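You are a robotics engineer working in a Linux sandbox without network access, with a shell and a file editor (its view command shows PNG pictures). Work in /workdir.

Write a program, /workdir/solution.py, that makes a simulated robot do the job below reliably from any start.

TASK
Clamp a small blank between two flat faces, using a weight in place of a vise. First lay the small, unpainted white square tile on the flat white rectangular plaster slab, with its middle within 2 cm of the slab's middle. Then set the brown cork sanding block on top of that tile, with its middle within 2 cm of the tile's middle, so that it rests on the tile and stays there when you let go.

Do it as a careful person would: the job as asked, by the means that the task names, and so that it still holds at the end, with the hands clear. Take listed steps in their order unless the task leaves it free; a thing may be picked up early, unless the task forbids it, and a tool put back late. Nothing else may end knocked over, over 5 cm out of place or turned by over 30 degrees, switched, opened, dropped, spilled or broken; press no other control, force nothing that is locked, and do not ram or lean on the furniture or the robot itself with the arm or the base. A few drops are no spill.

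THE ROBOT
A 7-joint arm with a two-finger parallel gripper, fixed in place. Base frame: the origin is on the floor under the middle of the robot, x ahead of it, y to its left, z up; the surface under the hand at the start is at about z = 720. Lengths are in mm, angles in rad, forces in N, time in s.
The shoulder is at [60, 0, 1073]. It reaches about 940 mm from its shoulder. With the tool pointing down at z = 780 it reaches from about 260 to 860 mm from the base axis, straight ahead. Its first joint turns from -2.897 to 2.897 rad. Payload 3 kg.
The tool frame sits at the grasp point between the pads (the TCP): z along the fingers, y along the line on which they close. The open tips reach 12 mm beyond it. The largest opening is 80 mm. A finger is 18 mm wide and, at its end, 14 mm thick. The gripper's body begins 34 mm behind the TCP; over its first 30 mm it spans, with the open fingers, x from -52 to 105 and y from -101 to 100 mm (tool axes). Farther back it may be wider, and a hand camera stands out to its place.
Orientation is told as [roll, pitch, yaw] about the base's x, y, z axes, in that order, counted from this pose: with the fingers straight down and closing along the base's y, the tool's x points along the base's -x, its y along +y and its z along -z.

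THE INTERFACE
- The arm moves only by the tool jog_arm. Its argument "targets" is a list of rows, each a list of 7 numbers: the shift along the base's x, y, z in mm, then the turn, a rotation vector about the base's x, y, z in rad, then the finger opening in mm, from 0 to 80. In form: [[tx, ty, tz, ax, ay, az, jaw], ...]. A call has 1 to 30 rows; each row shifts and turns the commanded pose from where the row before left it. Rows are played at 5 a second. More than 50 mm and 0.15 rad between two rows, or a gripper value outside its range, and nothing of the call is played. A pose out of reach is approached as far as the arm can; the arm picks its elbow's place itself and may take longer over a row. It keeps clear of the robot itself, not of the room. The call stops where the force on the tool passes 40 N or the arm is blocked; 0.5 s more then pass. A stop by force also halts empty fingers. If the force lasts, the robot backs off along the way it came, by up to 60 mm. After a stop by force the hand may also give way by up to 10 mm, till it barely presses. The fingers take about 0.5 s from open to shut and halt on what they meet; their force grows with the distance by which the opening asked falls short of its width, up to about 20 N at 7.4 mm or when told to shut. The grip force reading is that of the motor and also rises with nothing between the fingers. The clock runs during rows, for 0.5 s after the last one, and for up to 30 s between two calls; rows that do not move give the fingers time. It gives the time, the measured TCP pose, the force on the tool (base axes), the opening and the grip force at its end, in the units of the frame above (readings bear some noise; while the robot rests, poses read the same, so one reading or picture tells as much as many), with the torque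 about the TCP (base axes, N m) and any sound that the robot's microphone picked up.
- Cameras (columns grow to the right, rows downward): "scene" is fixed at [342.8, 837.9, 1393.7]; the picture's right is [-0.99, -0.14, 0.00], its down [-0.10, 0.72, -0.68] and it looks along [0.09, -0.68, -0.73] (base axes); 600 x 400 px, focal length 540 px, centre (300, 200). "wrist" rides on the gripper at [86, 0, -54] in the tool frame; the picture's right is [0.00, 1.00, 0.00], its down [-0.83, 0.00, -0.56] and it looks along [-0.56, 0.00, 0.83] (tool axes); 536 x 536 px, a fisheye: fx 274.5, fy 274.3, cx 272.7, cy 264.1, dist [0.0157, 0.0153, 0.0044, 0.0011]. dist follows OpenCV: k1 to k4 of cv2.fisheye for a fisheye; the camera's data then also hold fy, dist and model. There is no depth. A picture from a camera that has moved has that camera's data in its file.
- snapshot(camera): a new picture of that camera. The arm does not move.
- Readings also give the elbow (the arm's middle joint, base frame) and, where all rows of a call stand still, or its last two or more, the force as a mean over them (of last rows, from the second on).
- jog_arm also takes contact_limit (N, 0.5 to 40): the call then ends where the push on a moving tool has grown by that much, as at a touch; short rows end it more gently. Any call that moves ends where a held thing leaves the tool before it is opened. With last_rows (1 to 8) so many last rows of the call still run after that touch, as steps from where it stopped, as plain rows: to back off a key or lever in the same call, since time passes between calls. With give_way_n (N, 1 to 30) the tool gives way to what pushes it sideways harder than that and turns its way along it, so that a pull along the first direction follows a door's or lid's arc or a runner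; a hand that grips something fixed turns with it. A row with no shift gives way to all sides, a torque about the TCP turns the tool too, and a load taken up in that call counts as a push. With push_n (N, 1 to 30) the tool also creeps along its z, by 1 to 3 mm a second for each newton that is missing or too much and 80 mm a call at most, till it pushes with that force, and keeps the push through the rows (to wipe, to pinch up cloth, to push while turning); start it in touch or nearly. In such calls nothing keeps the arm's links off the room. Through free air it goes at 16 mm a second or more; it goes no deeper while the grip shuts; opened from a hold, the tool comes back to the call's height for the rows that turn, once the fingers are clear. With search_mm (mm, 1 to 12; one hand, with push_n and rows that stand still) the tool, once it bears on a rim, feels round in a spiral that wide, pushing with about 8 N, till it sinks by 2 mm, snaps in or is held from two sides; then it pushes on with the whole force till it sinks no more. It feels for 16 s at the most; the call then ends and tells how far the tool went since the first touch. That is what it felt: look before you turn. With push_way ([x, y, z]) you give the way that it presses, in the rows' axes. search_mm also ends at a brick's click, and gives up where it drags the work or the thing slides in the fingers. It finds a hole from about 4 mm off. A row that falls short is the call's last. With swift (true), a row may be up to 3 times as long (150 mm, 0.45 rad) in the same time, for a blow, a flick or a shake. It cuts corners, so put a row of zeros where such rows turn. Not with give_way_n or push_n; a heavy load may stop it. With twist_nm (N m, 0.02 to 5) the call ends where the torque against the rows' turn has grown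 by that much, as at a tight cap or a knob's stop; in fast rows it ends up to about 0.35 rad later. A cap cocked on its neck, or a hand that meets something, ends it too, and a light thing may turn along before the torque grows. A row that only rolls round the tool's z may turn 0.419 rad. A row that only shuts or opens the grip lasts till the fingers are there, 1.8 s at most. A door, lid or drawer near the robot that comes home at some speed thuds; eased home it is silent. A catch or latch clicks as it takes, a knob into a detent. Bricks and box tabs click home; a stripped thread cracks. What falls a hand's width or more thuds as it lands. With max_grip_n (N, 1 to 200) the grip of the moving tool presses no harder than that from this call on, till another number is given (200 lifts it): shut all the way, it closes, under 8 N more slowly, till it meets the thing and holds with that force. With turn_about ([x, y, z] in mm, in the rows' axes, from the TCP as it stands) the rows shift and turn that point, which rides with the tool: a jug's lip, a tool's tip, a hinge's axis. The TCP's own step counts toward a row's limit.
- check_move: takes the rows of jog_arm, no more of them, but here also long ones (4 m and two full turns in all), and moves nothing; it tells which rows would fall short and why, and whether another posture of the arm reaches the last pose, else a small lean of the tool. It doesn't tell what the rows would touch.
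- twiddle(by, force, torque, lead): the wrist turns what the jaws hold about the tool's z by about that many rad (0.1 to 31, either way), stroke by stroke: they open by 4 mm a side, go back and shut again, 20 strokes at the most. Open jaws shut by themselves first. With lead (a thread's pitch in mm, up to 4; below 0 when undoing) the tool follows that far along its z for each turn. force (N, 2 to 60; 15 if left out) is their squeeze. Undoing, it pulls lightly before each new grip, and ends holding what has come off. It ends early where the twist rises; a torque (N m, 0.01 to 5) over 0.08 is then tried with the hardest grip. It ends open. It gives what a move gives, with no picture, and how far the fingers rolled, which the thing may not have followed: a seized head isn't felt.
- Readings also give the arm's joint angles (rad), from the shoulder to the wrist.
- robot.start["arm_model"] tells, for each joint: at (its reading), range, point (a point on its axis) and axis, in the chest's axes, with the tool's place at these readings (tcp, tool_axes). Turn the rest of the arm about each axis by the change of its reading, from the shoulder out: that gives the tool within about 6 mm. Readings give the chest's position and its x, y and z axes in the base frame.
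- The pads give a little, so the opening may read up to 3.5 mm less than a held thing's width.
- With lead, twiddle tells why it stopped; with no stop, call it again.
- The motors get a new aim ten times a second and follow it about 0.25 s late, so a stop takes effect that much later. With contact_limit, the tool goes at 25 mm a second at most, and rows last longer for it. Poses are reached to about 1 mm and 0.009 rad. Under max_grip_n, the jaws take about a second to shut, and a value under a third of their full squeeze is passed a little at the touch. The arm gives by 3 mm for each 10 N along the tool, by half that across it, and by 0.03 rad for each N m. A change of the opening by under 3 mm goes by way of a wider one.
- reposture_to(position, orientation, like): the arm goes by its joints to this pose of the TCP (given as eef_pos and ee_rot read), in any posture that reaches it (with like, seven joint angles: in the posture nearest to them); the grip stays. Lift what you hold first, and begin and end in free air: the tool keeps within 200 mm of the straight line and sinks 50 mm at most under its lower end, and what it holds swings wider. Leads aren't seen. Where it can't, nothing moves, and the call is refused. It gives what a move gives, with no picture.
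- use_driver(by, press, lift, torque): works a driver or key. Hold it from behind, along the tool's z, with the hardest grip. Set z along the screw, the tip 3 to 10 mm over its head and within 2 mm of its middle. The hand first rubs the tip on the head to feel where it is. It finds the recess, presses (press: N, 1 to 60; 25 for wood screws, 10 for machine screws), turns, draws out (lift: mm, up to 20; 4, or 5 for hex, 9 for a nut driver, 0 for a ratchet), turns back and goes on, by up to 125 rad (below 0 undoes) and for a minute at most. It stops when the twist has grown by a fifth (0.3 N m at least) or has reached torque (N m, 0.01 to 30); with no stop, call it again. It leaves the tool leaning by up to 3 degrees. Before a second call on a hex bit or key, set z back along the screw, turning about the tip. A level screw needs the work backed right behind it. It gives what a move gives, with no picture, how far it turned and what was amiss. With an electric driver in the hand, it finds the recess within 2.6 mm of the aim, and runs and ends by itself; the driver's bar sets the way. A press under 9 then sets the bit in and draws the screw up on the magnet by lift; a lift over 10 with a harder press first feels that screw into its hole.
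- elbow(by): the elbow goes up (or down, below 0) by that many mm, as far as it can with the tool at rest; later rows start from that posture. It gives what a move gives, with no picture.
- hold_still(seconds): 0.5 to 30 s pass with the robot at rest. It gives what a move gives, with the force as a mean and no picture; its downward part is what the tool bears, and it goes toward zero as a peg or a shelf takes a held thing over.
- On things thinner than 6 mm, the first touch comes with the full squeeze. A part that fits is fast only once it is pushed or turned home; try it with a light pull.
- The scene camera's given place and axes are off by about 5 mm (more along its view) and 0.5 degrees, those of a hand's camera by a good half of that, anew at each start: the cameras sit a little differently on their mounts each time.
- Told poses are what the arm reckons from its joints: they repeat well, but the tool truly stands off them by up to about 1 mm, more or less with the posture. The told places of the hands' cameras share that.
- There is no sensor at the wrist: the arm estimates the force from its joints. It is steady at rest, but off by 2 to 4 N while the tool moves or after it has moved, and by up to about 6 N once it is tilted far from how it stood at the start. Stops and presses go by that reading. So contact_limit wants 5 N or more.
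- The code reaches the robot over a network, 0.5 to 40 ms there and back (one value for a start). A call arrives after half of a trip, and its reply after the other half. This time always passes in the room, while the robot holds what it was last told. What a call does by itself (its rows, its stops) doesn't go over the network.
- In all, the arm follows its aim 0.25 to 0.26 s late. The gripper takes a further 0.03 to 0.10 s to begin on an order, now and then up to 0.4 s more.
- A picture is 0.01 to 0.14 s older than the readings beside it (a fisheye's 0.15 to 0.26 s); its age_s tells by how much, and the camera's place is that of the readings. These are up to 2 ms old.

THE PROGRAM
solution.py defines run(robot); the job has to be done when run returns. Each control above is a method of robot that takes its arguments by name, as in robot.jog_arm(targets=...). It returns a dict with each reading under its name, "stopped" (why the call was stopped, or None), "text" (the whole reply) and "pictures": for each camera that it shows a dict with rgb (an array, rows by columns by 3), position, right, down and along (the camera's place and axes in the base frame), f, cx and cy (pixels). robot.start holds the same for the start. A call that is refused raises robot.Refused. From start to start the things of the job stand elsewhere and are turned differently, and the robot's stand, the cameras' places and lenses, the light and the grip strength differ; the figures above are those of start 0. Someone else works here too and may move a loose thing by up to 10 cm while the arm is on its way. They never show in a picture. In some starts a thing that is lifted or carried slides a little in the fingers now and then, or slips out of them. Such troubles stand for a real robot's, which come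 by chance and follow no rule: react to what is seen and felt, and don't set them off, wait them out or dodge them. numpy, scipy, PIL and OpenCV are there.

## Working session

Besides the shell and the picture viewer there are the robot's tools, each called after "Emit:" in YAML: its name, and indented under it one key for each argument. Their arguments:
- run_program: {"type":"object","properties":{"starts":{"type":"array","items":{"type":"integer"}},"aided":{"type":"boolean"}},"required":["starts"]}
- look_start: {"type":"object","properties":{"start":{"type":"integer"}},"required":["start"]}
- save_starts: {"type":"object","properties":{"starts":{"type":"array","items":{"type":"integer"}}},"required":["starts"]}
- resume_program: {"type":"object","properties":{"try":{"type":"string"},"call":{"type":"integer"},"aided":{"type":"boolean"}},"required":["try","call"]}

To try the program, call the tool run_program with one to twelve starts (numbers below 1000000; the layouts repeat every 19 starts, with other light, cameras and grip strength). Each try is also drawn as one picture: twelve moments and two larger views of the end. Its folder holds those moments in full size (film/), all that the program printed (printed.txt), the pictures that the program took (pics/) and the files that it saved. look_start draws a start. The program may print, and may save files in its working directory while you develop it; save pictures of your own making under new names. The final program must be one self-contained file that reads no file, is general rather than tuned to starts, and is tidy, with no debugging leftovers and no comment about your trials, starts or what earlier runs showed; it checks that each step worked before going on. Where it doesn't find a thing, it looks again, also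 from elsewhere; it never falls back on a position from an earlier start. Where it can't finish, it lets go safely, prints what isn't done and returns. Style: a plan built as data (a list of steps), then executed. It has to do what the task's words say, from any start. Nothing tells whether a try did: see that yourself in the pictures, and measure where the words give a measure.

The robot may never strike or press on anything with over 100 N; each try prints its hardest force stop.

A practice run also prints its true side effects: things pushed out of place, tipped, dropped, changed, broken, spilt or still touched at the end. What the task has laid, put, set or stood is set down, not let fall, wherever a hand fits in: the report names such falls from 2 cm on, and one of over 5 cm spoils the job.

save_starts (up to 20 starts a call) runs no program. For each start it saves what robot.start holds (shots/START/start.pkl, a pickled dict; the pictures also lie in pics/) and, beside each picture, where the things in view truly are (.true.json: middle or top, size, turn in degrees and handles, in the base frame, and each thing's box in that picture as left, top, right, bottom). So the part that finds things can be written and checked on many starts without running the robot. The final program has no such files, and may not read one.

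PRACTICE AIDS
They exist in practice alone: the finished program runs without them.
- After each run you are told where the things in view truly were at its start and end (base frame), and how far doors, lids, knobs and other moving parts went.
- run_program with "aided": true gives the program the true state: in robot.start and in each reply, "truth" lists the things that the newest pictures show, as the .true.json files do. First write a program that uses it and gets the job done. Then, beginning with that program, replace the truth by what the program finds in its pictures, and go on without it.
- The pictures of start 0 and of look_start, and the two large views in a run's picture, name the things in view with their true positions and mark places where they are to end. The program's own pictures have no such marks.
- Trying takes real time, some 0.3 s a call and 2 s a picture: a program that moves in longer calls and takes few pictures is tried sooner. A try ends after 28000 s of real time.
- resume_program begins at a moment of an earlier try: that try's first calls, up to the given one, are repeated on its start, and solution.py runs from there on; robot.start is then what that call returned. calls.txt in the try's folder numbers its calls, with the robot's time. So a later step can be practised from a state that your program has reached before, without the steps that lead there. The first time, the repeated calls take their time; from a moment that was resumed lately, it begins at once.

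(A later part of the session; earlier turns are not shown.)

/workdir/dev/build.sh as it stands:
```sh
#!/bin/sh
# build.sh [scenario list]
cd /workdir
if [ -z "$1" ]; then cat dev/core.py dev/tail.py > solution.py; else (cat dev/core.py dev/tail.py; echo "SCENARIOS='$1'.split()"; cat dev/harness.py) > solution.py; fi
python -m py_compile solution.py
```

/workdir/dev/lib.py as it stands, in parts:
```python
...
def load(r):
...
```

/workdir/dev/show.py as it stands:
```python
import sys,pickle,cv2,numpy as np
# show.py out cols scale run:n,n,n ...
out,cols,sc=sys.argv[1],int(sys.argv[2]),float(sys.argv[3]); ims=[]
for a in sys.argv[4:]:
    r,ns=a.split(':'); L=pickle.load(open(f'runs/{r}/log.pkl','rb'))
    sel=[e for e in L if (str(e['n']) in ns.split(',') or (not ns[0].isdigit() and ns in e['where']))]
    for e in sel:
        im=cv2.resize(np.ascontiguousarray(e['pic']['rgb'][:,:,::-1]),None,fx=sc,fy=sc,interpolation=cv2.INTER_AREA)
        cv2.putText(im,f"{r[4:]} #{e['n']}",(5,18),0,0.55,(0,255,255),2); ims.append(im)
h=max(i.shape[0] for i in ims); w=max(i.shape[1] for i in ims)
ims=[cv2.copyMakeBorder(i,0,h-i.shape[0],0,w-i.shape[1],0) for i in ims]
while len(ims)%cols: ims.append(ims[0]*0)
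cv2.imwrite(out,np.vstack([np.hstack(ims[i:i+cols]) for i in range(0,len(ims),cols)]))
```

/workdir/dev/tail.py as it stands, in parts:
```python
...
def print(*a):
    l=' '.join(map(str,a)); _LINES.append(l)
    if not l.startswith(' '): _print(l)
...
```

Emit:
run_program:
  starts: [27,28,29,30,31,32]
  aided: true

```text
start 27: the program ran to its end; ended at 133 s after 74 calls; force stops 0; side effects: none; picture: runs/008_start27/film.png
truly, at the start (base frame, mm): blank tile middle [642.0, -308.0, 727.0], turned 110.0 degrees; plaster plaque middle [582.0, -56.0, 727.0], turned -24.0 degrees; sanding block middle [319.0, -186.0, 735.0], turned 80.0 degrees; casting tray middle [450.0, -470.0, 732.0], turned 0.0 degrees
truly, at the end (base frame, mm): plaster plaque middle [582.0, -56.0, 727.0], turned -24.0 degrees; sanding block middle [579.0, -59.0, 763.0], turned 156.0 degrees; paint pot cap middle [800.0, -180.0, 757.0], turned 0.0 degrees; paint pot middle [800.0, -180.0, 740.0], turned 0.0 degrees; paint pot cap middle [865.0, -215.0, 757.0], turned 30.0 degrees; paint pot middle [865.0, -215.0, 740.0], turned 30.0 degrees; paint pot cap middle [920.0, -160.0, 757.0], turned 60.0 degrees; paint pot middle [920.0, -160.0, 740.0], turned 60.0 degrees; blank dish middle [659.0, -482.0, 734.0], turned 6.0 degrees; casting tray middle [450.0, -470.0, 732.0], turned 0.0 degrees
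Could not pick up the tile: the fingers closed to 0 mm, not on the tile's sides.
The tile rests on the slab, 3 mm from its middle.
HARNESS B2 release at [ 41. -60.  79.] in slab frame
Could not set the block on the tile: it slipped out of the fingers.
The block rests on the tile, 4 mm from its middle.
Done: the tile is clamped between the slab and the block.

start 28: the program ran to its end; ended at 267 s after 135 calls; force stops 0; side effects: none; picture: runs/008_start28/film.png
truly, at the start (base frame, mm): blank tile middle [559.0, 399.0, 727.0], turned -77.0 degrees; plaster plaque middle [685.0, 323.0, 727.0], turned 50.0 degrees; sanding block middle [445.0, 93.0, 735.0], turned 125.0 degrees; casting tray middle [686.0, 21.0, 732.0], turned 45.0 degrees
truly, at the end (base frame, mm): plaster plaque middle [685.0, 323.0, 727.0], turned 50.0 degrees; sanding block middle [685.0, 322.0, 763.0], turned -130.0 degrees; paint pot cap middle [728.0, 474.0, 757.0], turned 45.0 degrees; paint pot middle [728.0, 474.0, 740.0], turned 45.0 degrees; paint pot cap middle [799.0, 495.0, 757.0], turned 75.0 degrees; paint pot middle [799.0, 495.0, 740.0], turned 75.0 degrees; blank dish middle [843.0, 160.0, 734.0], turned 51.0 degrees; paint pot cap middle [799.0, 573.0, 757.0], turned 105.0 degrees; flattened carton middle [953.0, 347.0, 722.0], turned 45.0 degrees; paint pot middle [799.0, 573.0, 740.0], turned 105.0 degrees; newspaper middle [989.0, 358.0, 726.0], its own corners [[956.0, 250.0, 724.0], [1101.0, 373.0, 722.0], [1021.0, 468.0, 729.0], [903.0, 322.0, 756.0]], 94% lying open; casting tray middle [686.0, 21.0, 732.0], turned 45.0 degrees; paint pot cap middle [877.0, 594.0, 757.0], turned 135.0 degrees; tissue middle [1003.0, 351.0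, 725.0], its own corners [[981.0, 311.0, 725.0], [1045.0, 366.0, 724.0], [1024.0, 390.0, 725.0], [960.0, 335.0, 725.0]], 100% lying open; paint pot middle [877.0, 594.0, 740.0], turned 135.0 degrees; glue bottle cap middle [990.0, 549.0, 802.0], turned -165.0 degrees
Could not pick up the tile: the fingers closed to 0 mm, not on the tile's sides.
The tile rests on the slab, 1 mm from its middle.
Could not pick up the block: it slipped out of the fingers.
HARNESS BK belief shifted [ 44. -81.   0.]
Could not set the block on the tile: the tile is no longer in view.
The tile rests on the slab, 1 mm from its middle.
Could not pick up the block: it slipped out of the fingers.
Could not set the block on the tile: it slipped out of the fingers.
The block rests on the tile, 7 mm from its middle.
Done: the tile is clamped between the slab and the block.

start 29: the program ran to its end; ended at 180 s after 102 calls; force stops 0; side effects: none; picture: runs/008_start29/film.png
truly, at the start (base frame, mm): blank tile middle [574.0, 441.0, 727.0], turned -127.0 degrees; plaster plaque middle [578.0, 184.0, 727.0], turned -93.0 degrees; sanding block middle [390.0, 454.0, 735.0], turned 125.0 degrees; casting tray middle [721.0, 56.0, 732.0], turned 45.0 degrees
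truly, at the end (base frame, mm): plaster plaque middle [578.0, 184.0, 727.0], turned -93.0 degrees; sanding block middle [581.0, 182.0, 763.0], turned 89.0 degrees; casting tray middle [721.0, 56.0, 732.0], turned 45.0 degrees; blank dish middle [878.0, 196.0, 734.0], turned 51.0 degrees; paint pot cap middle [764.0, 509.0, 757.0], turned 45.0 degrees; paint pot middle [764.0, 509.0, 740.0], turned 45.0 degrees; paint pot cap middle [834.0, 530.0, 757.0], turned 75.0 degrees; paint pot middle [834.0, 530.0, 740.0], turned 75.0 degrees
The tile rests on the slab, 1 mm from its middle.
Could not pick up the block: it slipped out of the fingers.
Could not pick up the block: it slipped out of the fingers.
HARNESS B2 release at [ 18. -80.  80.] in slab frame
Could not set the block on the tile: it slipped out of the fingers.
Could not pick up the block: it slipped out of the fingers.
The block rests on the tile, 2 mm from its middle.
Done: the tile is clamped between the slab and the block.

start 30: the program ran to its end; ended at 120 s after 66 calls; force stops 0; side effects: none; picture: runs/008_start30/film.png
truly, at the start (base frame, mm): blank tile middle [564.0, 267.0, 727.0], turned 142.0 degrees; plaster plaque middle [588.0, 449.0, 727.0], turned 159.0 degrees; sanding block middle [450.0, 180.0, 735.0], turned 125.0 degrees; casting tray middle [651.0, 57.0, 732.0], turned 45.0 degrees
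truly, at the end (base frame, mm): plaster plaque middle [588.0, 449.0, 727.0], turned 159.0 degrees; sanding block middle [588.0, 450.0, 763.0], turned 159.0 degrees; paint pot cap middle [693.0, 509.0, 757.0], turned 45.0 degrees; paint pot middle [693.0, 509.0, 740.0], turned 45.0 degrees; paint pot cap middle [764.0, 530.0, 757.0], turned 75.0 degrees; paint pot middle [764.0, 530.0, 740.0], turned 75.0 degrees; paint pot cap middle [764.0, 608.0, 757.0], turned 105.0 degrees; paint pot middle [764.0, 608.0, 740.0], turned 105.0 degrees; paint pot cap middle [841.0, 629.0, 757.0], turned 135.0 degrees; paint pot middle [841.0, 629.0, 740.0], turned 135.0 degrees; flattened carton middle [917.0, 383.0, 722.0], turned 45.0 degrees; blank dish middle [807.0, 196.0, 734.0], turned 51.0 degrees; newspaper middle [954.0, 394.0, 726.0], its own corners [[921.0, 286.0, 724.0], [1066.0, 409.0, 722.0], [985.0, 504.0, 729.0], [868.0, 358.0, 756.0]], 94% lying open; glue bottle middle [955.0, 585.0, 761.0], turned -165.0 degrees; tissue middle [967.0, 386.0, 725.0], its own corners [[946.0, 346.0, 725.0], [1010.0, 402.0, 724.0], [989.0, 426.0, 725.0], [925.0, 370.0, 725.0]], 100% lying open; casting tray middle [651.0, 57.0, 732.0], turned 45.0 degrees
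The tile rests on the slab, 5 mm from its middle.
HARNESS B1 release at [ 27. -15.  79.] in slab frame
Could not set the block on the tile: it slipped out of the fingers.
The block rests on the tile, 3 mm from its middle.
Done: the tile is clamped between the slab and the block.

start 31: the program ran to its end; ended at 115 s after 64 calls; force stops 0; side effects: none; picture: runs/008_start31/film.png
truly, at the start (base frame, mm): blank tile middle [579.0, 391.0, 727.0], turned 155.0 degrees; plaster plaque middle [697.0, 316.0, 727.0], turned 133.0 degrees; sanding block middle [459.0, 43.0, 735.0], turned 125.0 degrees; casting tray middle [686.0, 21.0, 732.0], turned 45.0 degrees
truly, at the end (base frame, mm): plaster plaque middle [697.0, 316.0, 727.0], turned 133.0 degrees; sanding block middle [695.0, 320.0, 763.0], turned 133.0 degrees; paint pot cap middle [728.0, 474.0, 757.0], turned 45.0 degrees; paint pot middle [728.0, 474.0, 740.0], turned 45.0 degrees; blank dish middle [843.0, 160.0, 734.0], turned 51.0 degrees; flattened carton middle [952.0, 347.0, 722.0], turned 45.0 degrees; paint pot cap middle [799.0, 573.0, 757.0], turned 105.0 degrees; paint pot middle [799.0, 573.0, 740.0], turned 105.0 degrees; casting tray middle [686.0, 21.0, 732.0], turned 45.0 degrees; newspaper middle [989.0, 359.0, 726.0], its own corners [[956.0, 251.0, 724.0], [1101.0, 373.0, 722.0], [1021.0, 468.0, 729.0], [903.0, 323.0, 756.0]], 94% lying open; tissue middle [1003.0, 351.0, 725.0], its own corners [[981.0, 311.0, 725.0], [1045.0, 367.0, 724.0], [1024.0, 391.0, 725.0], [960.0, 335.0, 725.0]], 100% lying open; paint pot cap middle [877.0, 594.0, 757.0], turned 135.0 degrees; paint pot middle [877.0, 594.0, 740.0], turned 135.0 degrees; glue bottle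 cap middle [990.0, 549.0, 802.0], turned -165.0 degrees; glue bottle middle [990.0, 549.0, 761.0], turned -165.0 degrees; bubble wrap middle [1083.0, 315.0, 724.0], its own corners [[1059.0, 266.0, 739.0], [1123.0, 342.0, 735.0], [1104.0, 364.0, 738.0], [1041.0, 289.0, 735.0]], 90% lying open
The tile rests on the slab, 3 mm from its middle.
HARNESS B2 release at [-21.  49.  79.] in slab frame
Could not set the block on the tile: it slipped out of the fingers.
The block rests on the tile, 5 mm from its middle.
Done: the tile is clamped between the slab and the block.

start 32: the program ran to its end; ended at 119 s after 64 calls; force stops 0; side effects: none; picture: runs/008_start32/film.png
truly, at the start (base frame, mm): blank tile middle [598.0, 215.0, 727.0], turned -113.0 degrees; plaster plaque middle [569.0, 505.0, 727.0], turned -56.0 degrees; sanding block middle [725.0, 327.0, 735.0], turned 125.0 degrees; casting tray middle [686.0, 21.0, 732.0], turned 45.0 degrees
truly, at the end (base frame, mm): plaster plaque middle [569.0, 505.0, 727.0], turned -56.0 degrees; sanding block middle [568.0, 504.0, 763.0], turned 124.0 degrees; paint pot cap middle [728.0, 474.0, 757.0], turned 45.0 degrees; paint pot middle [728.0, 474.0, 740.0], turned 45.0 degrees; paint pot cap middle [799.0, 495.0, 757.0], turned 75.0 degrees; paint pot middle [799.0, 495.0, 740.0], turned 75.0 degrees; paint pot cap middle [799.0, 573.0, 757.0], turned 105.0 degrees; paint pot middle [799.0, 573.0, 740.0], turned 105.0 degrees; paint pot cap middle [877.0, 594.0, 757.0], turned 135.0 degrees; flattened carton middle [953.0, 347.0, 722.0], turned 45.0 degrees; glue bottle cap middle [990.0, 549.0, 802.0], turned -165.0 degrees; glue bottle middle [990.0, 549.0, 761.0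], turned -165.0 degrees
The tile rests on the slab, 2 mm from its middle.
HARNESS B2 release at [-50. -26.  77.] in slab frame
Could not set the block on the tile: it slipped out of the fingers.
The block rests on the tile, 1 mm from its middle.
Done: the tile is clamped between the slab and the block.
```

```bash
cd /workdir && for s in 27 28 29 30 31 32; do echo == $s; grep -A12 "slipped" runs/008_start$s/trace.txt | grep "see block\|slipped\|grasp" | cut -c1-150; done; python dev/show.py /tmp/a.png 4 0.6 008_start27:approach/find 008_start30:approach/find 008_start31:approach/find 008_start32:approach/find
```

```text
== 27
Could not set the block on the tile: it slipped out of the fingers.
    see block: [559.9  13.3 749.5] y127 t14.1 s1.00 v1.00 c0.47 err [-1.1 -0.7 -0.5] -1.7 truetilt 14 | [559.9  13.4 749.5] y127 t14.1 s1.00 v1.00 c0.
    see block: [558.1  15.6 748.6] y127 t14.0 s1.00 v1.00 c0.48 err [-2.9  1.6 -1.4] -1.7 truetilt 14 | [558.1  15.7 748.4] y127 t13.9 s1.00 v1.00 c0.
    grasp block polar [498.33   0.03 753.56   2.19   0.     0.  ] stretch 425 crowd [9.14, 0.78, 9.14, 0.78]
    see block: [560.3  13.2 749.5] y127 t14.2 s1.00 v1.00 c0.46 err [-0.7 -0.8 -0.5] -2.0 truetilt 14 | [560.2  13.3 749.4] y127 t14.0 s1.00 v1.00 c0.
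== 28
Could not pick up the block: it slipped out of the fingers.
    see block: [445.3  94.5 735.3] y107 t2.5 s1.00 v1.00 c0.44 err [-3.7  2.5  0.3] 0.4 truetilt 0 | [445.3  94.5 735.2] y107 t2.4 s1.00 v1.00 c0.44
    see block: [450.2  94.8 734.7] y107 t1.1 s1.00 v1.00 c0.45 err [ 1.2  2.8 -0.3] -0.3 truetilt 0 | [450.4  94.8 734.5] y107 t0.7 s1.00 v1.00 c0.44 
    grasp block polar [401.59   0.24 740.     1.62   0.     0.  ] stretch 338 crowd [0.37, 0.0, 0.37, 0.0]
    see block: [446.4  95.3 734.5] y107 t1.5 s1.00 v1.00 c0.43 err [-2.6  3.3 -0.5] 0.3 truetilt 0 | [446.4  95.3 734.4] y107 t1.4 s1.00 v1.00 c0.43
Could not pick up the block: it slipped out of the fingers.
    see block: [443.9  88.1 735.1] y137 t2.1 s1.00 v1.00 c0.42 err [-3.1  2.1  0.1] -0.2 truetilt 0 | [443.9  88.1 735.1] y137 t2.2 s1.00 v1.00 c0.42
    see block: [449.4  88.7 734.1] y137 t0.8 s1.00 v1.00 c0.45 err [ 2.4  2.7 -0.9] 0.1 truetilt 0 | [449.3  88.7 734.2] y137 t0.7 s1.00 v1.00 c0.45
    grasp block polar [399.33   0.22 740.    -0.97   0.     0.  ] stretch 336 crowd [2.35, 0.21, 2.35, 0.21]
    see block: [451.   81.9 734.3] y137 t2.5 s1.00 v1.00 c0.39 err [ 4.  -4.1 -0.7] -0.2 truetilt 0 | [451.   81.9 734.3] y137 t2.5 s1.00 v1.00 c0.39
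Could not set the block on the tile: it slipped out of the fingers.
    see block: [516.  151.8 735.8] y160 t2.0 s1.00 v0.90 c0.39 err [5.  1.8 0.8] -0.5 truetilt 0 | [516.  151.9 736. ] y160 t2.2 s1.00 v0.89 c0.39
    see block: [515.2 148.5 735.1] y161 t2.6 s1.00 v1.00 c0.42 err [ 4.2 -1.5  0.1] 0.6 truetilt 0 | [515.3 148.5 734.9] y161 t2.5 s1.00 v1.00 c0.42 |
    see block: [511.9 153.4 733.9] y160 t0.9 s1.00 v1.00 c0.46 err [ 0.9  3.4 -1.1] 0.3 truetilt 0 | [511.9 153.4 734. ] y160 t0.8 s1.00 v1.00 c0.46
    grasp block polar [477.25   0.33 740.    -0.67   0.     0.  ] stretch 409 crowd [1.88, 0.06, 1.88, 0.06]
== 29
Could not pick up the block: it slipped out of the fingers.
    see block: [390.6 453.9 735.1] y120 t0.7 s1.00 v1.00 c0.45 err [ 0.6 -1.1  0.1] 0.4 truetilt 0 | [390.6 453.9 735. ] y120 t0.6 s1.00 v1.00 c0.45
    see block: [389.9 453.4 735.7] y120 t1.2 s1.00 v1.00 c0.49 err [-0.1 -1.6  0.7] -0.1 truetilt 0 | [389.9 453.4 735.6] y120 t0.9 s1.00 v1.00 c0.48 
    grasp block polar [560.71   0.94 740.     1.15   0.     0.  ] stretch 489 crowd [0.83, 0.0, 0.83, 0.0]
    see block: [390.5 454.  734.9] y120 t0.5 s1.00 v1.00 c0.46 err [ 0.5 -1.  -0.1] 0.3 truetilt 0 | [390.5 454.  734.8] y120 t0.5 s1.00 v1.00 c0.46
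Could not pick up the block: it slipped out of the fingers.
    see block: [391.8 455.3 734.7] y118 t0.7 s1.00 v1.00 c0.45 err [ 0.8 -0.7 -0.3] -0.3 truetilt 0 | [391.8 455.4 734.6] y118 t0.6 s1.00 v1.00 c0.45
    see block: [391.6 455.1 735.6] y117 t0.9 s1.00 v1.00 c0.49 err [ 0.6 -0.9  0.6] -0.7 truetilt 0 | [391.6 455.2 735.6] y117 t0.9 s1.00 v1.00 c0.49 
    grasp block polar [563.11   0.94 740.     1.11   0.     0.  ] stretch 492 crowd [0.79, 0.0, 0.79, 0.0]
    see block: [392.1 455.2 734.9] y118 t0.6 s1.00 v1.00 c0.44 err [ 1.1 -0.8 -0.1] -0.4 truetilt 0 | [392.1 455.2 734.8] y118 t0.6 s1.00 v1.00 c0.44
Could not set the block on the tile: it slipped out of the fingers.
    see block: [663.6 196.6 746.3] y78 t10.7 s1.00 v1.00 c0.46 err [ 0.6 -1.4  1.3] 1.0 truetilt 11 | [663.6 196.6 746.1] y78 t10.7 s1.00 v1.00 c0.46
    see block: [661.8 197.6 747.7] y76 t12.7 s0.98 v1.00 c0.42 err [-1.2 -0.4  2.7] -0.6 truetilt 11 | [661.9 197.6 747.6] y76 t12.3 s0.97 v1.00 c0.40
    grasp block polar [633.42   0.32 752.74   1.02   0.     0.  ] stretch 557 crowd [6.1, 3.37, 6.1, 3.37]
    see block: [663.9 196.6 745.6] y78 t10.8 s0.97 v1.00 c0.46 err [ 0.9 -1.4  0.6] 1.0 truetilt 11 | [663.9 196.6 745.8] y78 t10.9 s0.97 v1.00 c0.46
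Could not pick up the block: it slipped out of the fingers.
    see block: [665.5 197.9 747.1] y77 t11.1 s0.99 v1.00 c0.46 err [ 1.5 -1.1  2.1] 1.6 truetilt 11 | [665.5 197.9 747. ] y77 t10.9 s0.98 v1.00 c0.46
    see block: [662.9 198.6 747.9] y75 t12.5 s0.98 v1.00 c0.38 err [-1.1 -0.4  2.9] 0.0 truetilt 11 | [663.  198.7 747.9] y75 t12.5 s0.94 v1.00 c0.38 
    grasp block polar [634.8    0.32 752.91   0.99   0.     0.  ] stretch 558 crowd [5.8, 3.5, 5.8, 3.5]
    see block: [665.2 197.8 746. ] y76 t11.1 s0.99 v1.00 c0.46 err [ 1.2 -1.2  1. ] 1.5 truetilt 11 | [665.2 197.9 746. ] y77 t11.0 s0.98 v1.00 c0.46
== 30
Could not set the block on the tile: it slipped out of the fingers.
    see block: [500.1 514.6 743.5] y162 t9.3 s1.00 v0.85 c0.45 err [-0.9  0.6  0.5] 0.7 truetilt 9 | [500.1 514.6 743.7] y162 t9.6 s1.00 v0.84 c0.45
    see block: [500.3 513.9 743.2] y161 t5.9 s1.00 v1.00 c0.46 err [-0.7 -0.1  0.2] -0.3 truetilt 9 | [500.3 514.  743.3] y161 t5.9 s1.00 v1.00 c0.46
    see block: [500.5 510.7 742.8] y161 t6.9 s1.00 v1.00 c0.48 err [-0.5 -3.3 -0.2] 0.5 truetilt 9 | [500.5 510.7 742.9] y162 t6.8 s1.00 v1.00 c0.48 |
    grasp block polar [674.44   0.86 747.81  -1.18   0.     0.  ] stretch 598 crowd [0.33, 0.0, 0.33, 0.0]
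== 31
Could not set the block on the tile: it slipped out of the fingers.
    see block: [652.  248.2 744.4] y136 t7.5 s0.98 v1.00 c0.38 err [-3.  -0.8  2.4] -0.2 truetilt 14 | [651.9 248.2 744.1] y136 t7.7 s0.96 v1.00 c0.38
    see block: [654.6 246.4 742. ] y136 t11.9 s1.00 v1.00 c0.46 err [-0.4 -2.6  0. ] 0.1 truetilt 14 | [654.6 246.5 742. ] y136 t11.9 s1.00 v1.00 c0.4
    grasp block polar [643.65   0.39 747.01  -1.16   0.     0.  ] stretch 568 crowd [3.04, 0.69, 3.04, 0.69]
    see block: [650.8 248.  742.8] y136 t10.4 s0.97 v1.00 c0.41 err [-4.2 -1.   0.8] 0.3 truetilt 14 | [650.8 247.9 742.6] y136 t10.1 s0.97 v1.00 c0.4
== 32
Could not set the block on the tile: it slipped out of the fingers.
    see block: [641.  452.6 747.1] y129 t9.7 s1.00 v1.00 c0.49 err [ 1.  -1.4  1.1] 0.1 truetilt 11 | [640.9 452.6 747.2] y129 t9.5 s1.00 v1.00 c0.48
    see block: [639.2 451.3 747.4] y129 t10.3 s1.00 v1.00 c0.46 err [-0.8 -2.7  1.4] -0.4 truetilt 11 | [639.2 451.3 747.3] y129 t10.2 s1.00 v1.00 c0.
    grasp block polar [734.27   0.66 752.38   1.58   0.     0.  ] stretch 656 crowd [4.81, 0.0, 4.81, 0.0]
    see block: [641.1 452.2 747. ] y129 t10.5 s1.00 v1.00 c0.50 err [ 1.1 -1.8  1. ] -0.3 truetilt 11 | [641.1 452.2 747. ] y129 t10.4 s1.00 v1.00 c0.
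```

View /tmp/a.png

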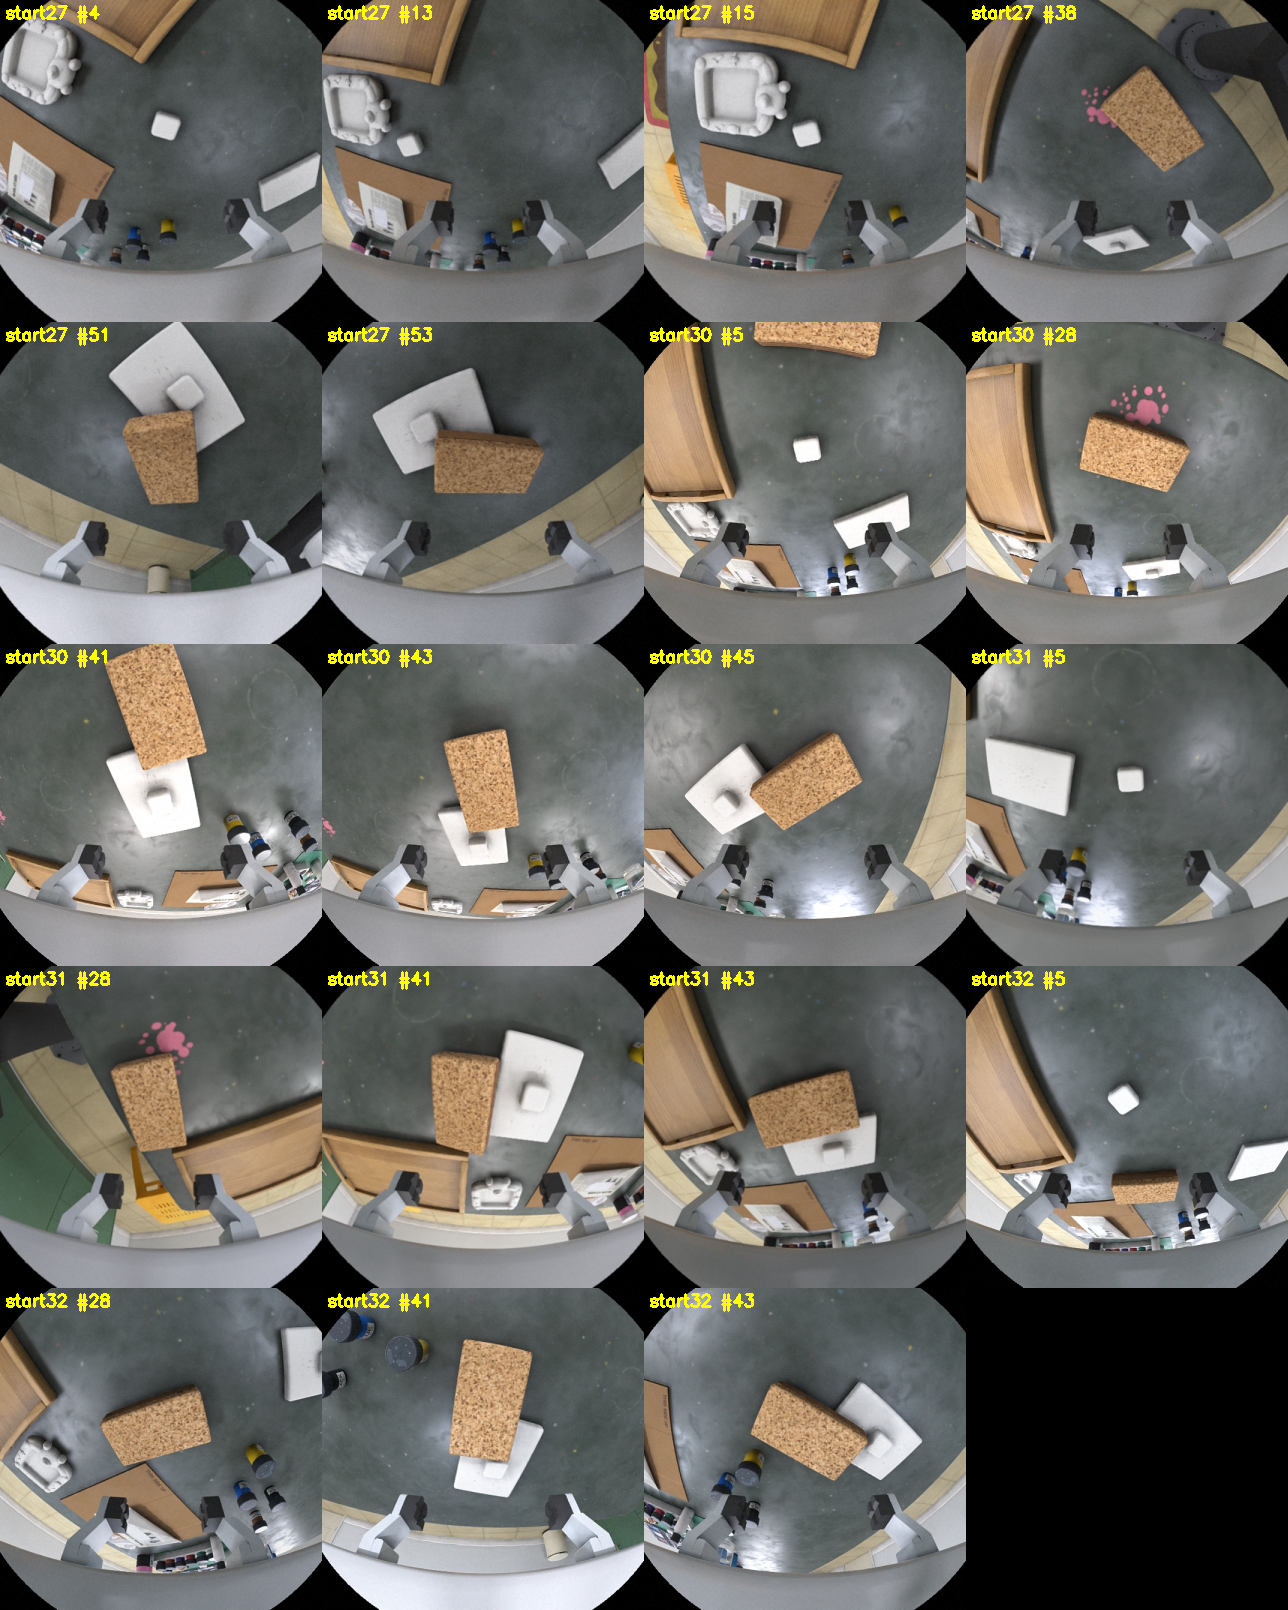

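```bash
cd /workdir && dev/build.sh "T1 T1 T1 T2 T3 T4"
```

```text
(no output)
```

Emit:
run_program:
  starts: [33,34,35,36,37,38,39,40]
  aided: true

```text
start 33: the program ran to its end; ended at 174 s after 84 calls; force stops 0; side effects: none; picture: runs/009_start33/film.png
truly, at the start (base frame, mm): blank tile middle [560.0, 362.0, 727.0], turned -28.0 degrees; plaster plaque middle [442.0, 401.0, 727.0], turned 31.0 degrees; sanding block middle [354.0, 281.0, 735.0], turned 125.0 degrees; casting tray middle [721.0, 57.0, 732.0], turned 45.0 degrees
truly, at the end (base frame, mm): plaster plaque middle [442.0, 401.0, 727.0], turned 30.0 degrees; sanding block middle [442.0, 401.0, 763.0], turned -149.0 degrees; paint pot cap middle [764.0, 509.0, 757.0], turned 45.0 degrees; paint pot middle [764.0, 509.0, 740.0], turned 45.0 degrees; paint pot cap middle [834.0, 530.0, 757.0], turned 75.0 degrees; paint pot middle [834.0, 530.0, 740.0], turned 75.0 degrees
HARNESS T1 release at [-10.  46.  72.] in slab frame
Could not lay the tile on the slab: it slipped out of the fingers.
Could not pick up the tile: the tile is no longer in view.
The tile rests on the slab, 1 mm from its middle.
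The block rests on the tile, 2 mm from its middle.
Done: the tile is clamped between the slab and the block.

start 34: the program ran to its end; ended at 436 s after 138 calls; force stops 0; side effects: none; picture: runs/009_start34/film.png
truly, at the start (base frame, mm): blank tile middle [681.0, 398.0, 727.0], turned 37.0 degrees; plaster plaque middle [655.0, 561.0, 727.0], turned 48.0 degrees; sanding block middle [296.0, 326.0, 735.0], turned 125.0 degrees; casting tray middle [686.0, 21.0, 732.0], turned 45.0 degrees; blank dish middle [843.0, 160.0, 734.0], turned 51.0 degrees
truly, at the end (base frame, mm): blank tile middle [273.0, 342.0, 757.0], turned 62.0 degrees; plaster plaque middle [655.0, 561.0, 727.0], turned 48.0 degrees; sanding block middle [296.0, 326.0, 735.0], turned 125.0 degrees
HARNESS T3 release at [-417.  139.   72.] in slab frame
Could not lay the tile on the slab: it slipped out of the fingers.
Could not pick up the tile: the tile is nowhere to be seen.
Could not pick up the tile: the tile is nowhere to be seen.
Could not pick up the tile: the tile is nowhere to be seen.
Not done: pick up the tile; lay the tile on the slab; check the tile; pick up the block; set the block on the tile; check the block.

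start 35: the program ran to its end; ended at 165 s after 85 calls; force stops 0; side effects: none; picture: runs/009_start35/film.png
truly, at the start (base frame, mm): blank tile middle [721.0, 412.0, 727.0], turned -20.0 degrees; plaster plaque middle [591.0, 484.0, 727.0], turned 130.0 degrees; sanding block middle [473.0, 292.0, 735.0], turned 125.0 degrees
truly, at the end (base frame, mm): plaster plaque middle [591.0, 484.0, 727.0], turned 130.0 degrees; sanding block middle [591.0, 484.0, 763.0], turned 130.0 degrees; paint pot cap middle [764.0, 438.0, 757.0], turned 45.0 degrees; paint pot middle [764.0, 438.0, 740.0], turned 45.0 degrees; paint pot cap middle [834.0, 459.0, 757.0], turned 75.0 degrees; paint pot cap middle [835.0, 537.0, 757.0], turned 105.0 degrees; paint pot middle [834.0, 459.0, 740.0], turned 75.0 degrees; paint pot middle [835.0, 537.0, 740.0], turned 105.0 degrees; paint pot cap middle [912.0, 558.0, 757.0], turned 135.0 degrees; paint pot middle [912.0, 558.0, 740.0], turned 135.0 degrees; glue bottle cap middle [1025.0, 514.0, 802.0], turned -165.0 degrees; flattened carton middle [988.0, 312.0, 722.0], turned 45.0 degrees; glue bottle middle [1025.0, 514.0, 761.0], turned -165.0 degrees
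HARNESS T1 release at [-11. -44.  72.] in slab frame
Could not lay the tile on the slab: it slipped out of the fingers.
The tile rests on the slab, 1 mm from its middle.
Could not set the block on the tile: it slipped out of the fingers.
The block rests on the tile, 1 mm from its middle.
Done: the tile is clamped between the slab and the block.

start 36: the program ran to its end; ended at 135 s after 68 calls; force stops 0; side effects: none; picture: runs/009_start36/film.png
truly, at the start (base frame, mm): blank tile middle [832.0, 225.0, 727.0], turned 93.0 degrees; plaster plaque middle [660.0, 308.0, 727.0], turned -144.0 degrees; sanding block middle [555.0, 503.0, 735.0], turned 125.0 degrees; casting tray middle [757.0, 21.0, 732.0], turned 45.0 degrees
truly, at the end (base frame, mm): plaster plaque middle [660.0, 308.0, 727.0], turned -144.0 degrees; sanding block middle [659.0, 307.0, 763.0], turned 36.0 degrees; paint pot cap middle [799.0, 474.0, 757.0], turned 45.0 degrees; paint pot middle [799.0, 474.0, 740.0], turned 45.0 degrees; paint pot cap middle [870.0, 495.0, 757.0], turned 75.0 degrees; paint pot middle [870.0, 495.0, 740.0], turned 75.0 degrees; blank dish middle [913.0, 160.0, 734.0], turned 51.0 degrees; casting tray middle [757.0, 21.0, 732.0], turned 45.0 degrees; paint pot cap middle [870.0, 573.0, 757.0], turned 105.0 degrees; paint pot middle [870.0, 573.0, 740.0], turned 105.0 degrees; flattened carton middle [1023.0, 347.0, 722.0], turned 45.0 degrees; paint pot cap middle [948.0, 594.0, 757.0], turned 135.0 degrees; newspaper middle [1060.0, 359.0, 726.0], its own corners [[1027.0, 251.0, 724.0], [1172.0, 373.0, 722.0], [1091.0, 468.0, 729.0], [974.0, 323.0, 756.0]], 94% lying open; paint pot middle [948.0, 594.0, 740.0],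 turned 135.0 degrees
HARNESS T2 release at [ -4. -25.  74.] in slab frame
Could not lay the tile on the slab: it slipped out of the fingers.
The tile rests on the slab, 4 mm from its middle.
The block rests on the tile, 3 mm from its middle.
Done: the tile is clamped between the slab and the block.

start 37: the program ran to its end; ended at 147 s after 77 calls; force stops 0; side effects: none; picture: runs/009_start37/film.png
truly, at the start (base frame, mm): blank tile middle [730.0, 255.0, 727.0], turned 105.0 degrees; plaster plaque middle [495.0, 447.0, 727.0], turned 174.0 degrees; sanding block middle [637.0, 221.0, 735.0], turned 125.0 degrees
truly, at the end (base frame, mm): plaster plaque middle [495.0, 447.0, 727.0], turned 174.0 degrees; sanding block middle [495.0, 446.0, 763.0], turned 174.0 degrees; paint pot cap middle [764.0, 509.0, 757.0], turned 45.0 degrees; paint pot middle [764.0, 509.0, 740.0], turned 45.0 degrees; paint pot cap middle [834.0, 530.0, 757.0], turned 75.0 degrees; paint pot middle [834.0, 530.0, 740.0], turned 75.0 degrees; paint pot cap middle [834.0, 608.0, 757.0], turned 105.0 degrees; paint pot middle [834.0, 608.0, 740.0], turned 105.0 degrees
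HARNESS T1 release at [-47.  45.  73.] in slab frame
Could not lay the tile on the slab: it slipped out of the fingers.
Could not pick up the tile: it stood on its edge and first had to be laid flat.
The tile rests on the slab, 4 mm from its middle.
The block rests on the tile, 2 mm from its middle.
Done: the tile is clamped between the slab and the block.

start 38: the program ran to its end; ended at 128 s after 67 calls; force stops 0; side effects: none; picture: runs/009_start38/film.png
truly, at the start (base frame, mm): blank tile middle [680.0, 281.0, 727.0], turned -138.0 degrees; plaster plaque middle [549.0, 448.0, 727.0], turned 38.0 degrees; sanding block middle [373.0, 305.0, 735.0], turned 125.0 degrees
truly, at the end (base frame, mm): plaster plaque middle [549.0, 448.0, 727.0], turned 38.0 degrees; sanding block middle [548.0, 450.0, 763.0], turned -143.0 degrees; paint pot cap middle [693.0, 509.0, 757.0], turned 45.0 degrees; paint pot middle [693.0, 509.0, 740.0], turned 45.0 degrees; paint pot cap middle [764.0, 530.0, 757.0], turned 75.0 degrees; paint pot middle [764.0, 530.0, 740.0], turned 75.0 degrees; paint pot cap middle [764.0, 608.0, 757.0], turned 105.0 degrees; paint pot middle [764.0, 608.0, 740.0], turned 105.0 degrees; flattened carton middle [917.0, 383.0, 722.0], turned 45.0 degrees; casting tray middle [651.0, 57.0, 732.0], turned 45.0 degrees
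HARNESS T2 release at [-38.  27.  73.] in slab frame
Could not lay the tile on the slab: it slipped out of the fingers.
The tile rests on the slab, 7 mm from its middle.
The block rests on the tile, 6 mm from its middle.
Done: the tile is clamped between the slab and the block.

start 39: the program ran to its end; ended at 143 s after 78 calls; force stops 0; side effects: none; picture: runs/009_start39/film.png
truly, at the start (base frame, mm): blank tile middle [781.0, 255.0, 727.0], turned -59.0 degrees; plaster plaque middle [577.0, 400.0, 727.0], turned -31.0 degrees; sanding block middle [385.0, 233.0, 735.0], turned 125.0 degrees
truly, at the end (base frame, mm): plaster plaque middle [577.0, 400.0, 727.0], turned -31.0 degrees; sanding block middle [576.0, 398.0, 763.0], turned 149.0 degrees; paint pot cap middle [728.0, 474.0, 757.0], turned 45.0 degrees; paint pot middle [728.0, 474.0, 740.0], turned 45.0 degrees; paint pot cap middle [799.0, 495.0, 757.0], turned 75.0 degrees; paint pot middle [799.0, 495.0, 740.0], turned 75.0 degrees; paint pot cap middle [799.0, 573.0, 757.0], turned 105.0 degrees; paint pot middle [799.0, 573.0, 740.0], turned 105.0 degrees; paint pot cap middle [877.0, 594.0, 757.0], turned 135.0 degrees; blank dish middle [843.0, 160.0, 734.0], turned 51.0 degrees; paint pot middle [877.0, 594.0, 740.0], turned 135.0 degrees; flattened carton middle [953.0, 347.0, 722.0], turned 45.0 degrees; casting tray middle [686.0, 21.0, 732.0], turned 45.0 degrees; newspaper middle [989.0, 358.0, 726.0], its own corners [[956.0, 250.0, 724.0], [1101.0, 373.0, 722.0], [1021.0, 468.0, 729.0], [903.0, 322.0, 756.0]], 94% lying open; glue bottle cap middle [990.0, 549.0, 802.0], turned -165.0 degrees
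Could not pick up the tile: the fingers closed to 0 mm, not on the tile's sides.
HARNESS T2 release at [23. 20. 73.] in slab frame
Could not lay the tile on the slab: it slipped out of the fingers.
The tile rests on the slab, 3 mm from its middle.
The block rests on the tile, 4 mm from its middle.
Done: the tile is clamped between the slab and the block.

start 40: the program ran to its end; ended at 269 s after 80 calls; force stops 0; side effects: none; picture: runs/009_start40/film.png
truly, at the start (base frame, mm): blank tile middle [404.0, -148.0, 727.0], turned -87.0 degrees; plaster plaque middle [645.0, -67.0, 727.0], turned -112.0 degrees; sanding block middle [510.0, -157.0, 735.0], turned 80.0 degrees; paint pot cap middle [800.0, -180.0, 757.0], turned 0.0 degrees
truly, at the end (base frame, mm): blank tile middle [585.0, -92.0, 735.0], turned -96.0 degrees; plaster plaque middle [653.0, -66.0, 727.0], turned -107.0 degrees; sanding block middle [510.0, -157.0, 735.0], turned 80.0 degrees
HARNESS T1 release at [-35.  50.  73.] in slab frame
Could not lay the tile on the slab: it slipped out of the fingers.
Could not pick up the tile: it stood on its edge and first had to be laid flat.
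Could not pick up the tile: the tile is nowhere to be seen.
Could not pick up the tile: the tile is nowhere to be seen.
Not done: pick up the tile; lay the tile on the slab; check the tile; pick up the block; set the block on the tile; check the block.
```

```bash
cd /workdir && for s in 33 35 37 40; do echo == $s; grep -A26 "HARNESS" runs/009_start$s/trace.txt | grep "see tile\|Could\|grasp\|tip_over" | cut -c1-200; done; python - <<'E'
import sys; sys.path.insert(0,'dev')
from lib import *
for s in (33,35,37,40):
    L=load(f'009_start{s}'); print(s,[(n,[(t['tilt'],t['centre']) for t in e['truth'] if t['name']=='blank tile']) for n,e in L.items() if 10<n<32 and e['cam']=='wrist'][:6])
E
```

```text
== 33
Could not lay the tile on the slab: it slipped out of the fingers.
    see tile: 
    see tile: [406.3 435.8 727.1] y76 t0.0 s1.00 v1.00 c0.18 err [ -6.7   1.8 -13.9] -0.6 truetilt 0
    see tile: [411.2 442.4 727.3] y76 t0.0 s0.78 v1.00 c0.18 err [ -1.8   8.4 -13.7] -1.4 truetilt 0
    see tile: [415.1 433.9 741. ] y78 t0.0 s1.00 v0.39 c0.09 err [ 2.1 -0.1  0. ] 0.7 truetilt 0
    grasp tile polar [560.67   0.88 749.     2.04   0.     0.  ] stretch 487 crowd [0.39, 0.52, 0.39, 0.52]
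    see tile: 
Could not pick up the tile: the tile is no longer in view.
== 35
Could not lay the tile on the slab: it slipped out of the fingers.
    see tile: [672.6 535.5 726.9] y60 t0.0 s1.00 v1.00 c0.39 err [-1.4  1.5 -0.1] 0.4 truetilt 180 | EDGE[670.4 531.8 733.9] y149 t0.0 s0.96 v1.00 c0.41 | EDGE[669.2 528.3 734.1] y129 t0.0 s0.83 v1.00
    see tile: [673.7 536.2 726.9] y60 t0.0 s1.00 v1.00 c0.42 err [-0.3  2.2 -0.1] 0.1 truetilt 180 | EDGE[671.4 532.3 734. ] y149 t0.0 s0.99 v1.00 c0.39 | EDGE[671.4 532.3 734.1] y150 t0.0 s0.97 v1.00
    see tile: [673.7 534.1 727.2] y59 t0.0 s1.00 v1.00 c0.42 err [-0.3  0.1  0.2] -0.5 truetilt 180
    grasp tile polar [813.61   0.72 735.     0.32   0.    -0.18] stretch 708 crowd [3.17, 3.63, 1.8, 4.03]
    see tile: [675.  537.8 727.2] y60 t0.0 s0.99 v1.00 c0.30 err [1.  3.8 0.2] 0.0 truetilt 180 | EDGE[672.  532.5 733.9] y128 t0.0 s0.75 v1.00 c0.30 | EDGE[670.2 530.6 733.7] y151 t0.0 s0.71 v1.00 c0
== 37
Could not lay the tile on the slab: it slipped out of the fingers.
    see tile: EDGE[539.7 381.2 734.5] y173 t0.0 s1.00 v1.00 c0.38 err [-4.3  0.2 -0.5] -4.6 truetilt 90
    see tile: EDGE[541.8 380.5 734.1] y169 t0.0 s0.94 v1.00 c0.30 err [-2.2 -0.5 -0.9] -9.2 truetilt 90 | EDGE[541.8 380.5 734.1] y-11 t0.0 s0.91 v1.00 c0.28
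  #20 t42.0 pick/approach/find/tip_over/move/follow rows15 [546.4, 405.0, 850.1] [0.0, 0.002, 1.374] w0.0 F[-1.2, 0.4, 0.0] q4,6,7 [1.892, 0.707, -0.562]  
  #21 t43.3 pick/approach/find/tip_over/move/follow rows4 [546.7, 405.0, 788.5] [-0.005, -0.002, 1.373] w0.0 F[0.5, -0.5, 1.8] q4,6,7 [1.873, 0.595, -0.552]  
  #22 t46.2 pick/approach/find/tip_over/lower/follow rows12 [546.4, 405.9, 753.7] [0.002, 0.001, 1.382] w0.0 F[0.6, -0.4, -0.4] q4,6,7 [1.838, 0.559, -0.552]  
  #23 t49.7 pick/approach/find/tip_over/follow rows15 [541.6, 373.4, 752.9] [0.002, 0.002, 1.373] w0.0 F[-1.0, 1.1, 0.1] q4,6,7 [1.939, 0.504, -0.572]  
  #24 t51.4 pick/approach/find/tip_over/rise/move/follow rows6 [540.8, 373.6, 850.1] [0.0, 0.0, 1.373] w0.0 F[-0.7, 0.3, 0.8] q4,6,7 [1.995, 0.658, -0.602]  
Could not pick up the tile: it stood on its edge and first had to be laid flat.
    see tile: [542.3 357.2 727.5] y78 t0.0 s0.97 v1.00 c0.60 err [0.3 1.2 0.5] -0.7 truetilt 180
== 40
Could not lay the tile on the slab: it slipped out of the fingers.
    see tile: EDGE[569.2 -91.7 734.6] y84 t0.0 s0.96 v1.00 c0.43 err [ 2.2 -0.7  0.6] -0.3 truetilt 90
    see tile: EDGE[567.4 -93.2 734.7] y85 t0.0 s1.00 v1.00 c0.28 err [ 0.4 -2.2  0.7] 1.0 truetilt 90
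  #20 t42.8 pick/approach/find/tip_over/move/follow rows20 [542.6, -91.5, 850.1] [0.004, 0.004, -0.086] w0.0 F[0.0, 1.3, 1.4] q4,6,7 [2.428, 0.482, -0.147]  
  #21 t44.1 pick/approach/find/tip_over/move/follow rows4 [541.9, -90.4, 788.3] [-0.004, -0.003, -0.084] w0.0 F[-0.8, 2.5, 0.0] q4,6,7 [2.41, 0.328, -0.162]  
  #22 t47.1 pick/approach/find/tip_over/lower/follow rows12 [543.3, -90.9, 752.9] [-0.004, -0.003, -0.085] w0.0 F[-0.4, -0.2, 0.7] q4,6,7 [2.377, 0.257, -0.175]  
  #23 t50.6 pick/approach/find/tip_over/follow rows15 [573.2, -94.1, 754.4] [0.003, 0.005, -0.085] w0.0 F[-3.0, 2.1, 3.3] q4,6,7 [2.269, 0.332, -0.171]  
  #24 t52.3 pick/approach/find/tip_over/rise/move/follow rows6 [573.0, -93.8, 849.7] [0.004, 0.003, -0.093] w0.0 F[-1.3, -0.1, -0.4] q4,6,7 [2.321, 0.522, -0.134]  
Could not pick up the tile: it stood on its edge and first had to be laid flat.
    see tile: 
    see tile: [584.9 -91.9 741. ] y85 t0.0 s1.00 v0.33 c0.08 err [-0.1  0.1  6. ] 1.2 truetilt 45
33 [(11, [(0, [559.0, 361.0, 728.0])]), (18, [(0, [413.0, 434.0, 741.0])]), (20, [(0, [413.0, 434.0, 741.0])]), (22, [(0, [413.0, 434.0, 741.0])]), (24, [(0, [413.0, 434.0, 741.0])]), (26, [(0, [413.0, 434.0, 741.0])])]
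35 [(17, [(180, [674.0, 534.0, 727.0])]), (19, [(180, [674.0, 534.0, 727.0])]), (21, [(180, [674.0, 534.0, 727.0])]), (23, [(180, [674.0, 534.0, 727.0])]), (27, [(180, [673.0, 534.0, 727.0])]), (30, [(178, [638.0, 524.0, 798.0])])]
37 [(17, [(90, [544.0, 381.0, 735.0])]), (19, [(90, [544.0, 381.0, 735.0])]), (27, [(180, [542.0, 356.0, 727.0])]), (29, [(180, [542.0, 356.0, 727.0])]), (31, [(180, [542.0, 356.0, 727.0])])]
40 [(17, [(90, [567.0, -91.0, 734.0])]), (19, [(90, [567.0, -91.0, 734.0])]), (27, [(45, [585.0, -92.0, 735.0])]), (29, [(45, [585.0, -92.0, 735.0])]), (31, [(45, [585.0, -92.0, 735.0])])]
```

```bash
cd /workdir && python dev/show.py /tmp/a.png 3 0.9 009_start40:17,19,27,29,31 009_start33:18,24,26 009_start34:17,19 ; grep -A22 "HARNESS" runs/009_start34/trace.txt | cut -c1-150 | grep -v "fit slab"
```

```text
HARNESS T3 release at [-417.  139.   72.] in slab frame
  #13 t35.6 place/_a/follow rows3 [273.6, 341.5, 799.5] [0.005, 0.238, 2.653] w40.5 F[-0.7, -0.3, -1.1] q4,6,7 [2.618, 0.426, -0.801]  
Could not lay the tile on the slab: it slipped out of the fingers.
  #14 t36.7 free_hand/let_go/open/follow rows3 [273.6, 341.5, 799.5] [0.005, 0.238, 2.653] w45.4 F[-0.8, -0.5, -1.3] q4,6,7 [2.618, 0.424, -0.801]  
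  #15 t38.0 free_hand/let_go/rise/move/follow rows4 [273.3, 341.2, 850.4] [0.005, 0.236, 2.653] w45.4 F[0.4, -0.5, -1.8] q4,6,7 [2.683, 0.471, -1.059]
  #16 t39.4 pick/approach/find/confirm/hover/move/follow rows4 [273.9, 341.1, 850.0] [-0.002, 0.0, 2.648] w45.4 F[-1.9, 0.3, -1.4] q4,6,7 [2.719, 0.37
  #17 snap wrist pick/approach/find/confirm/look/snapshot
    see slab: 
    see tile: 
  #18 t42.8 pick/approach/find/leads/hover/move/follow rows7 [274.5, 342.3, 979.9] [-0.003, 0.002, 2.648] w45.4 F[-1.0, -0.2, -1.4] q4,6,7 [2.649, 0.8
  #19 snap wrist pick/approach/find/leads/look/snapshot
    see tile: [261.3 343.8 727.1] y61 t0.0 s0.72 v1.00 c0.27 err [-11.7   1.8 -29.9] -0.9 truetilt 0
  #20 t52.7 pick/approach/find/confirm/hover/move/follow rows15 [261.8, 343.0, 849.7] [0.002, 0.002, 1.478] w45.4 F[1.1, 0.8, 0.4] q4,6,7 [2.731, 0.37
  #21 snap wrist pick/approach/find/confirm/look/snapshot
    see tile: 
  #22 snap scene pick/approach/find/leads/snapshot
    see tile: [227.6 296.  727. ] y63 t0.0 s1.00 v1.00 c0.37 err [-45.4 -46.  -30. ] 0.8 truetilt 0 | EDGE[150.6 196.6 734.2] y80 t0.0 s0.85 v1.00 c0.
  #23 t64.8 pick/approach/find/confirm/hover/move/follow rows16 [232.0, 304.6, 849.4] [-0.002, -0.002, 2.691] w45.4 F[-0.7, 1.2, -1.0] q4,6,7 [2.882, 
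  #24 snap wrist pick/approach/find/confirm/look/snapshot
    see slab: 
```

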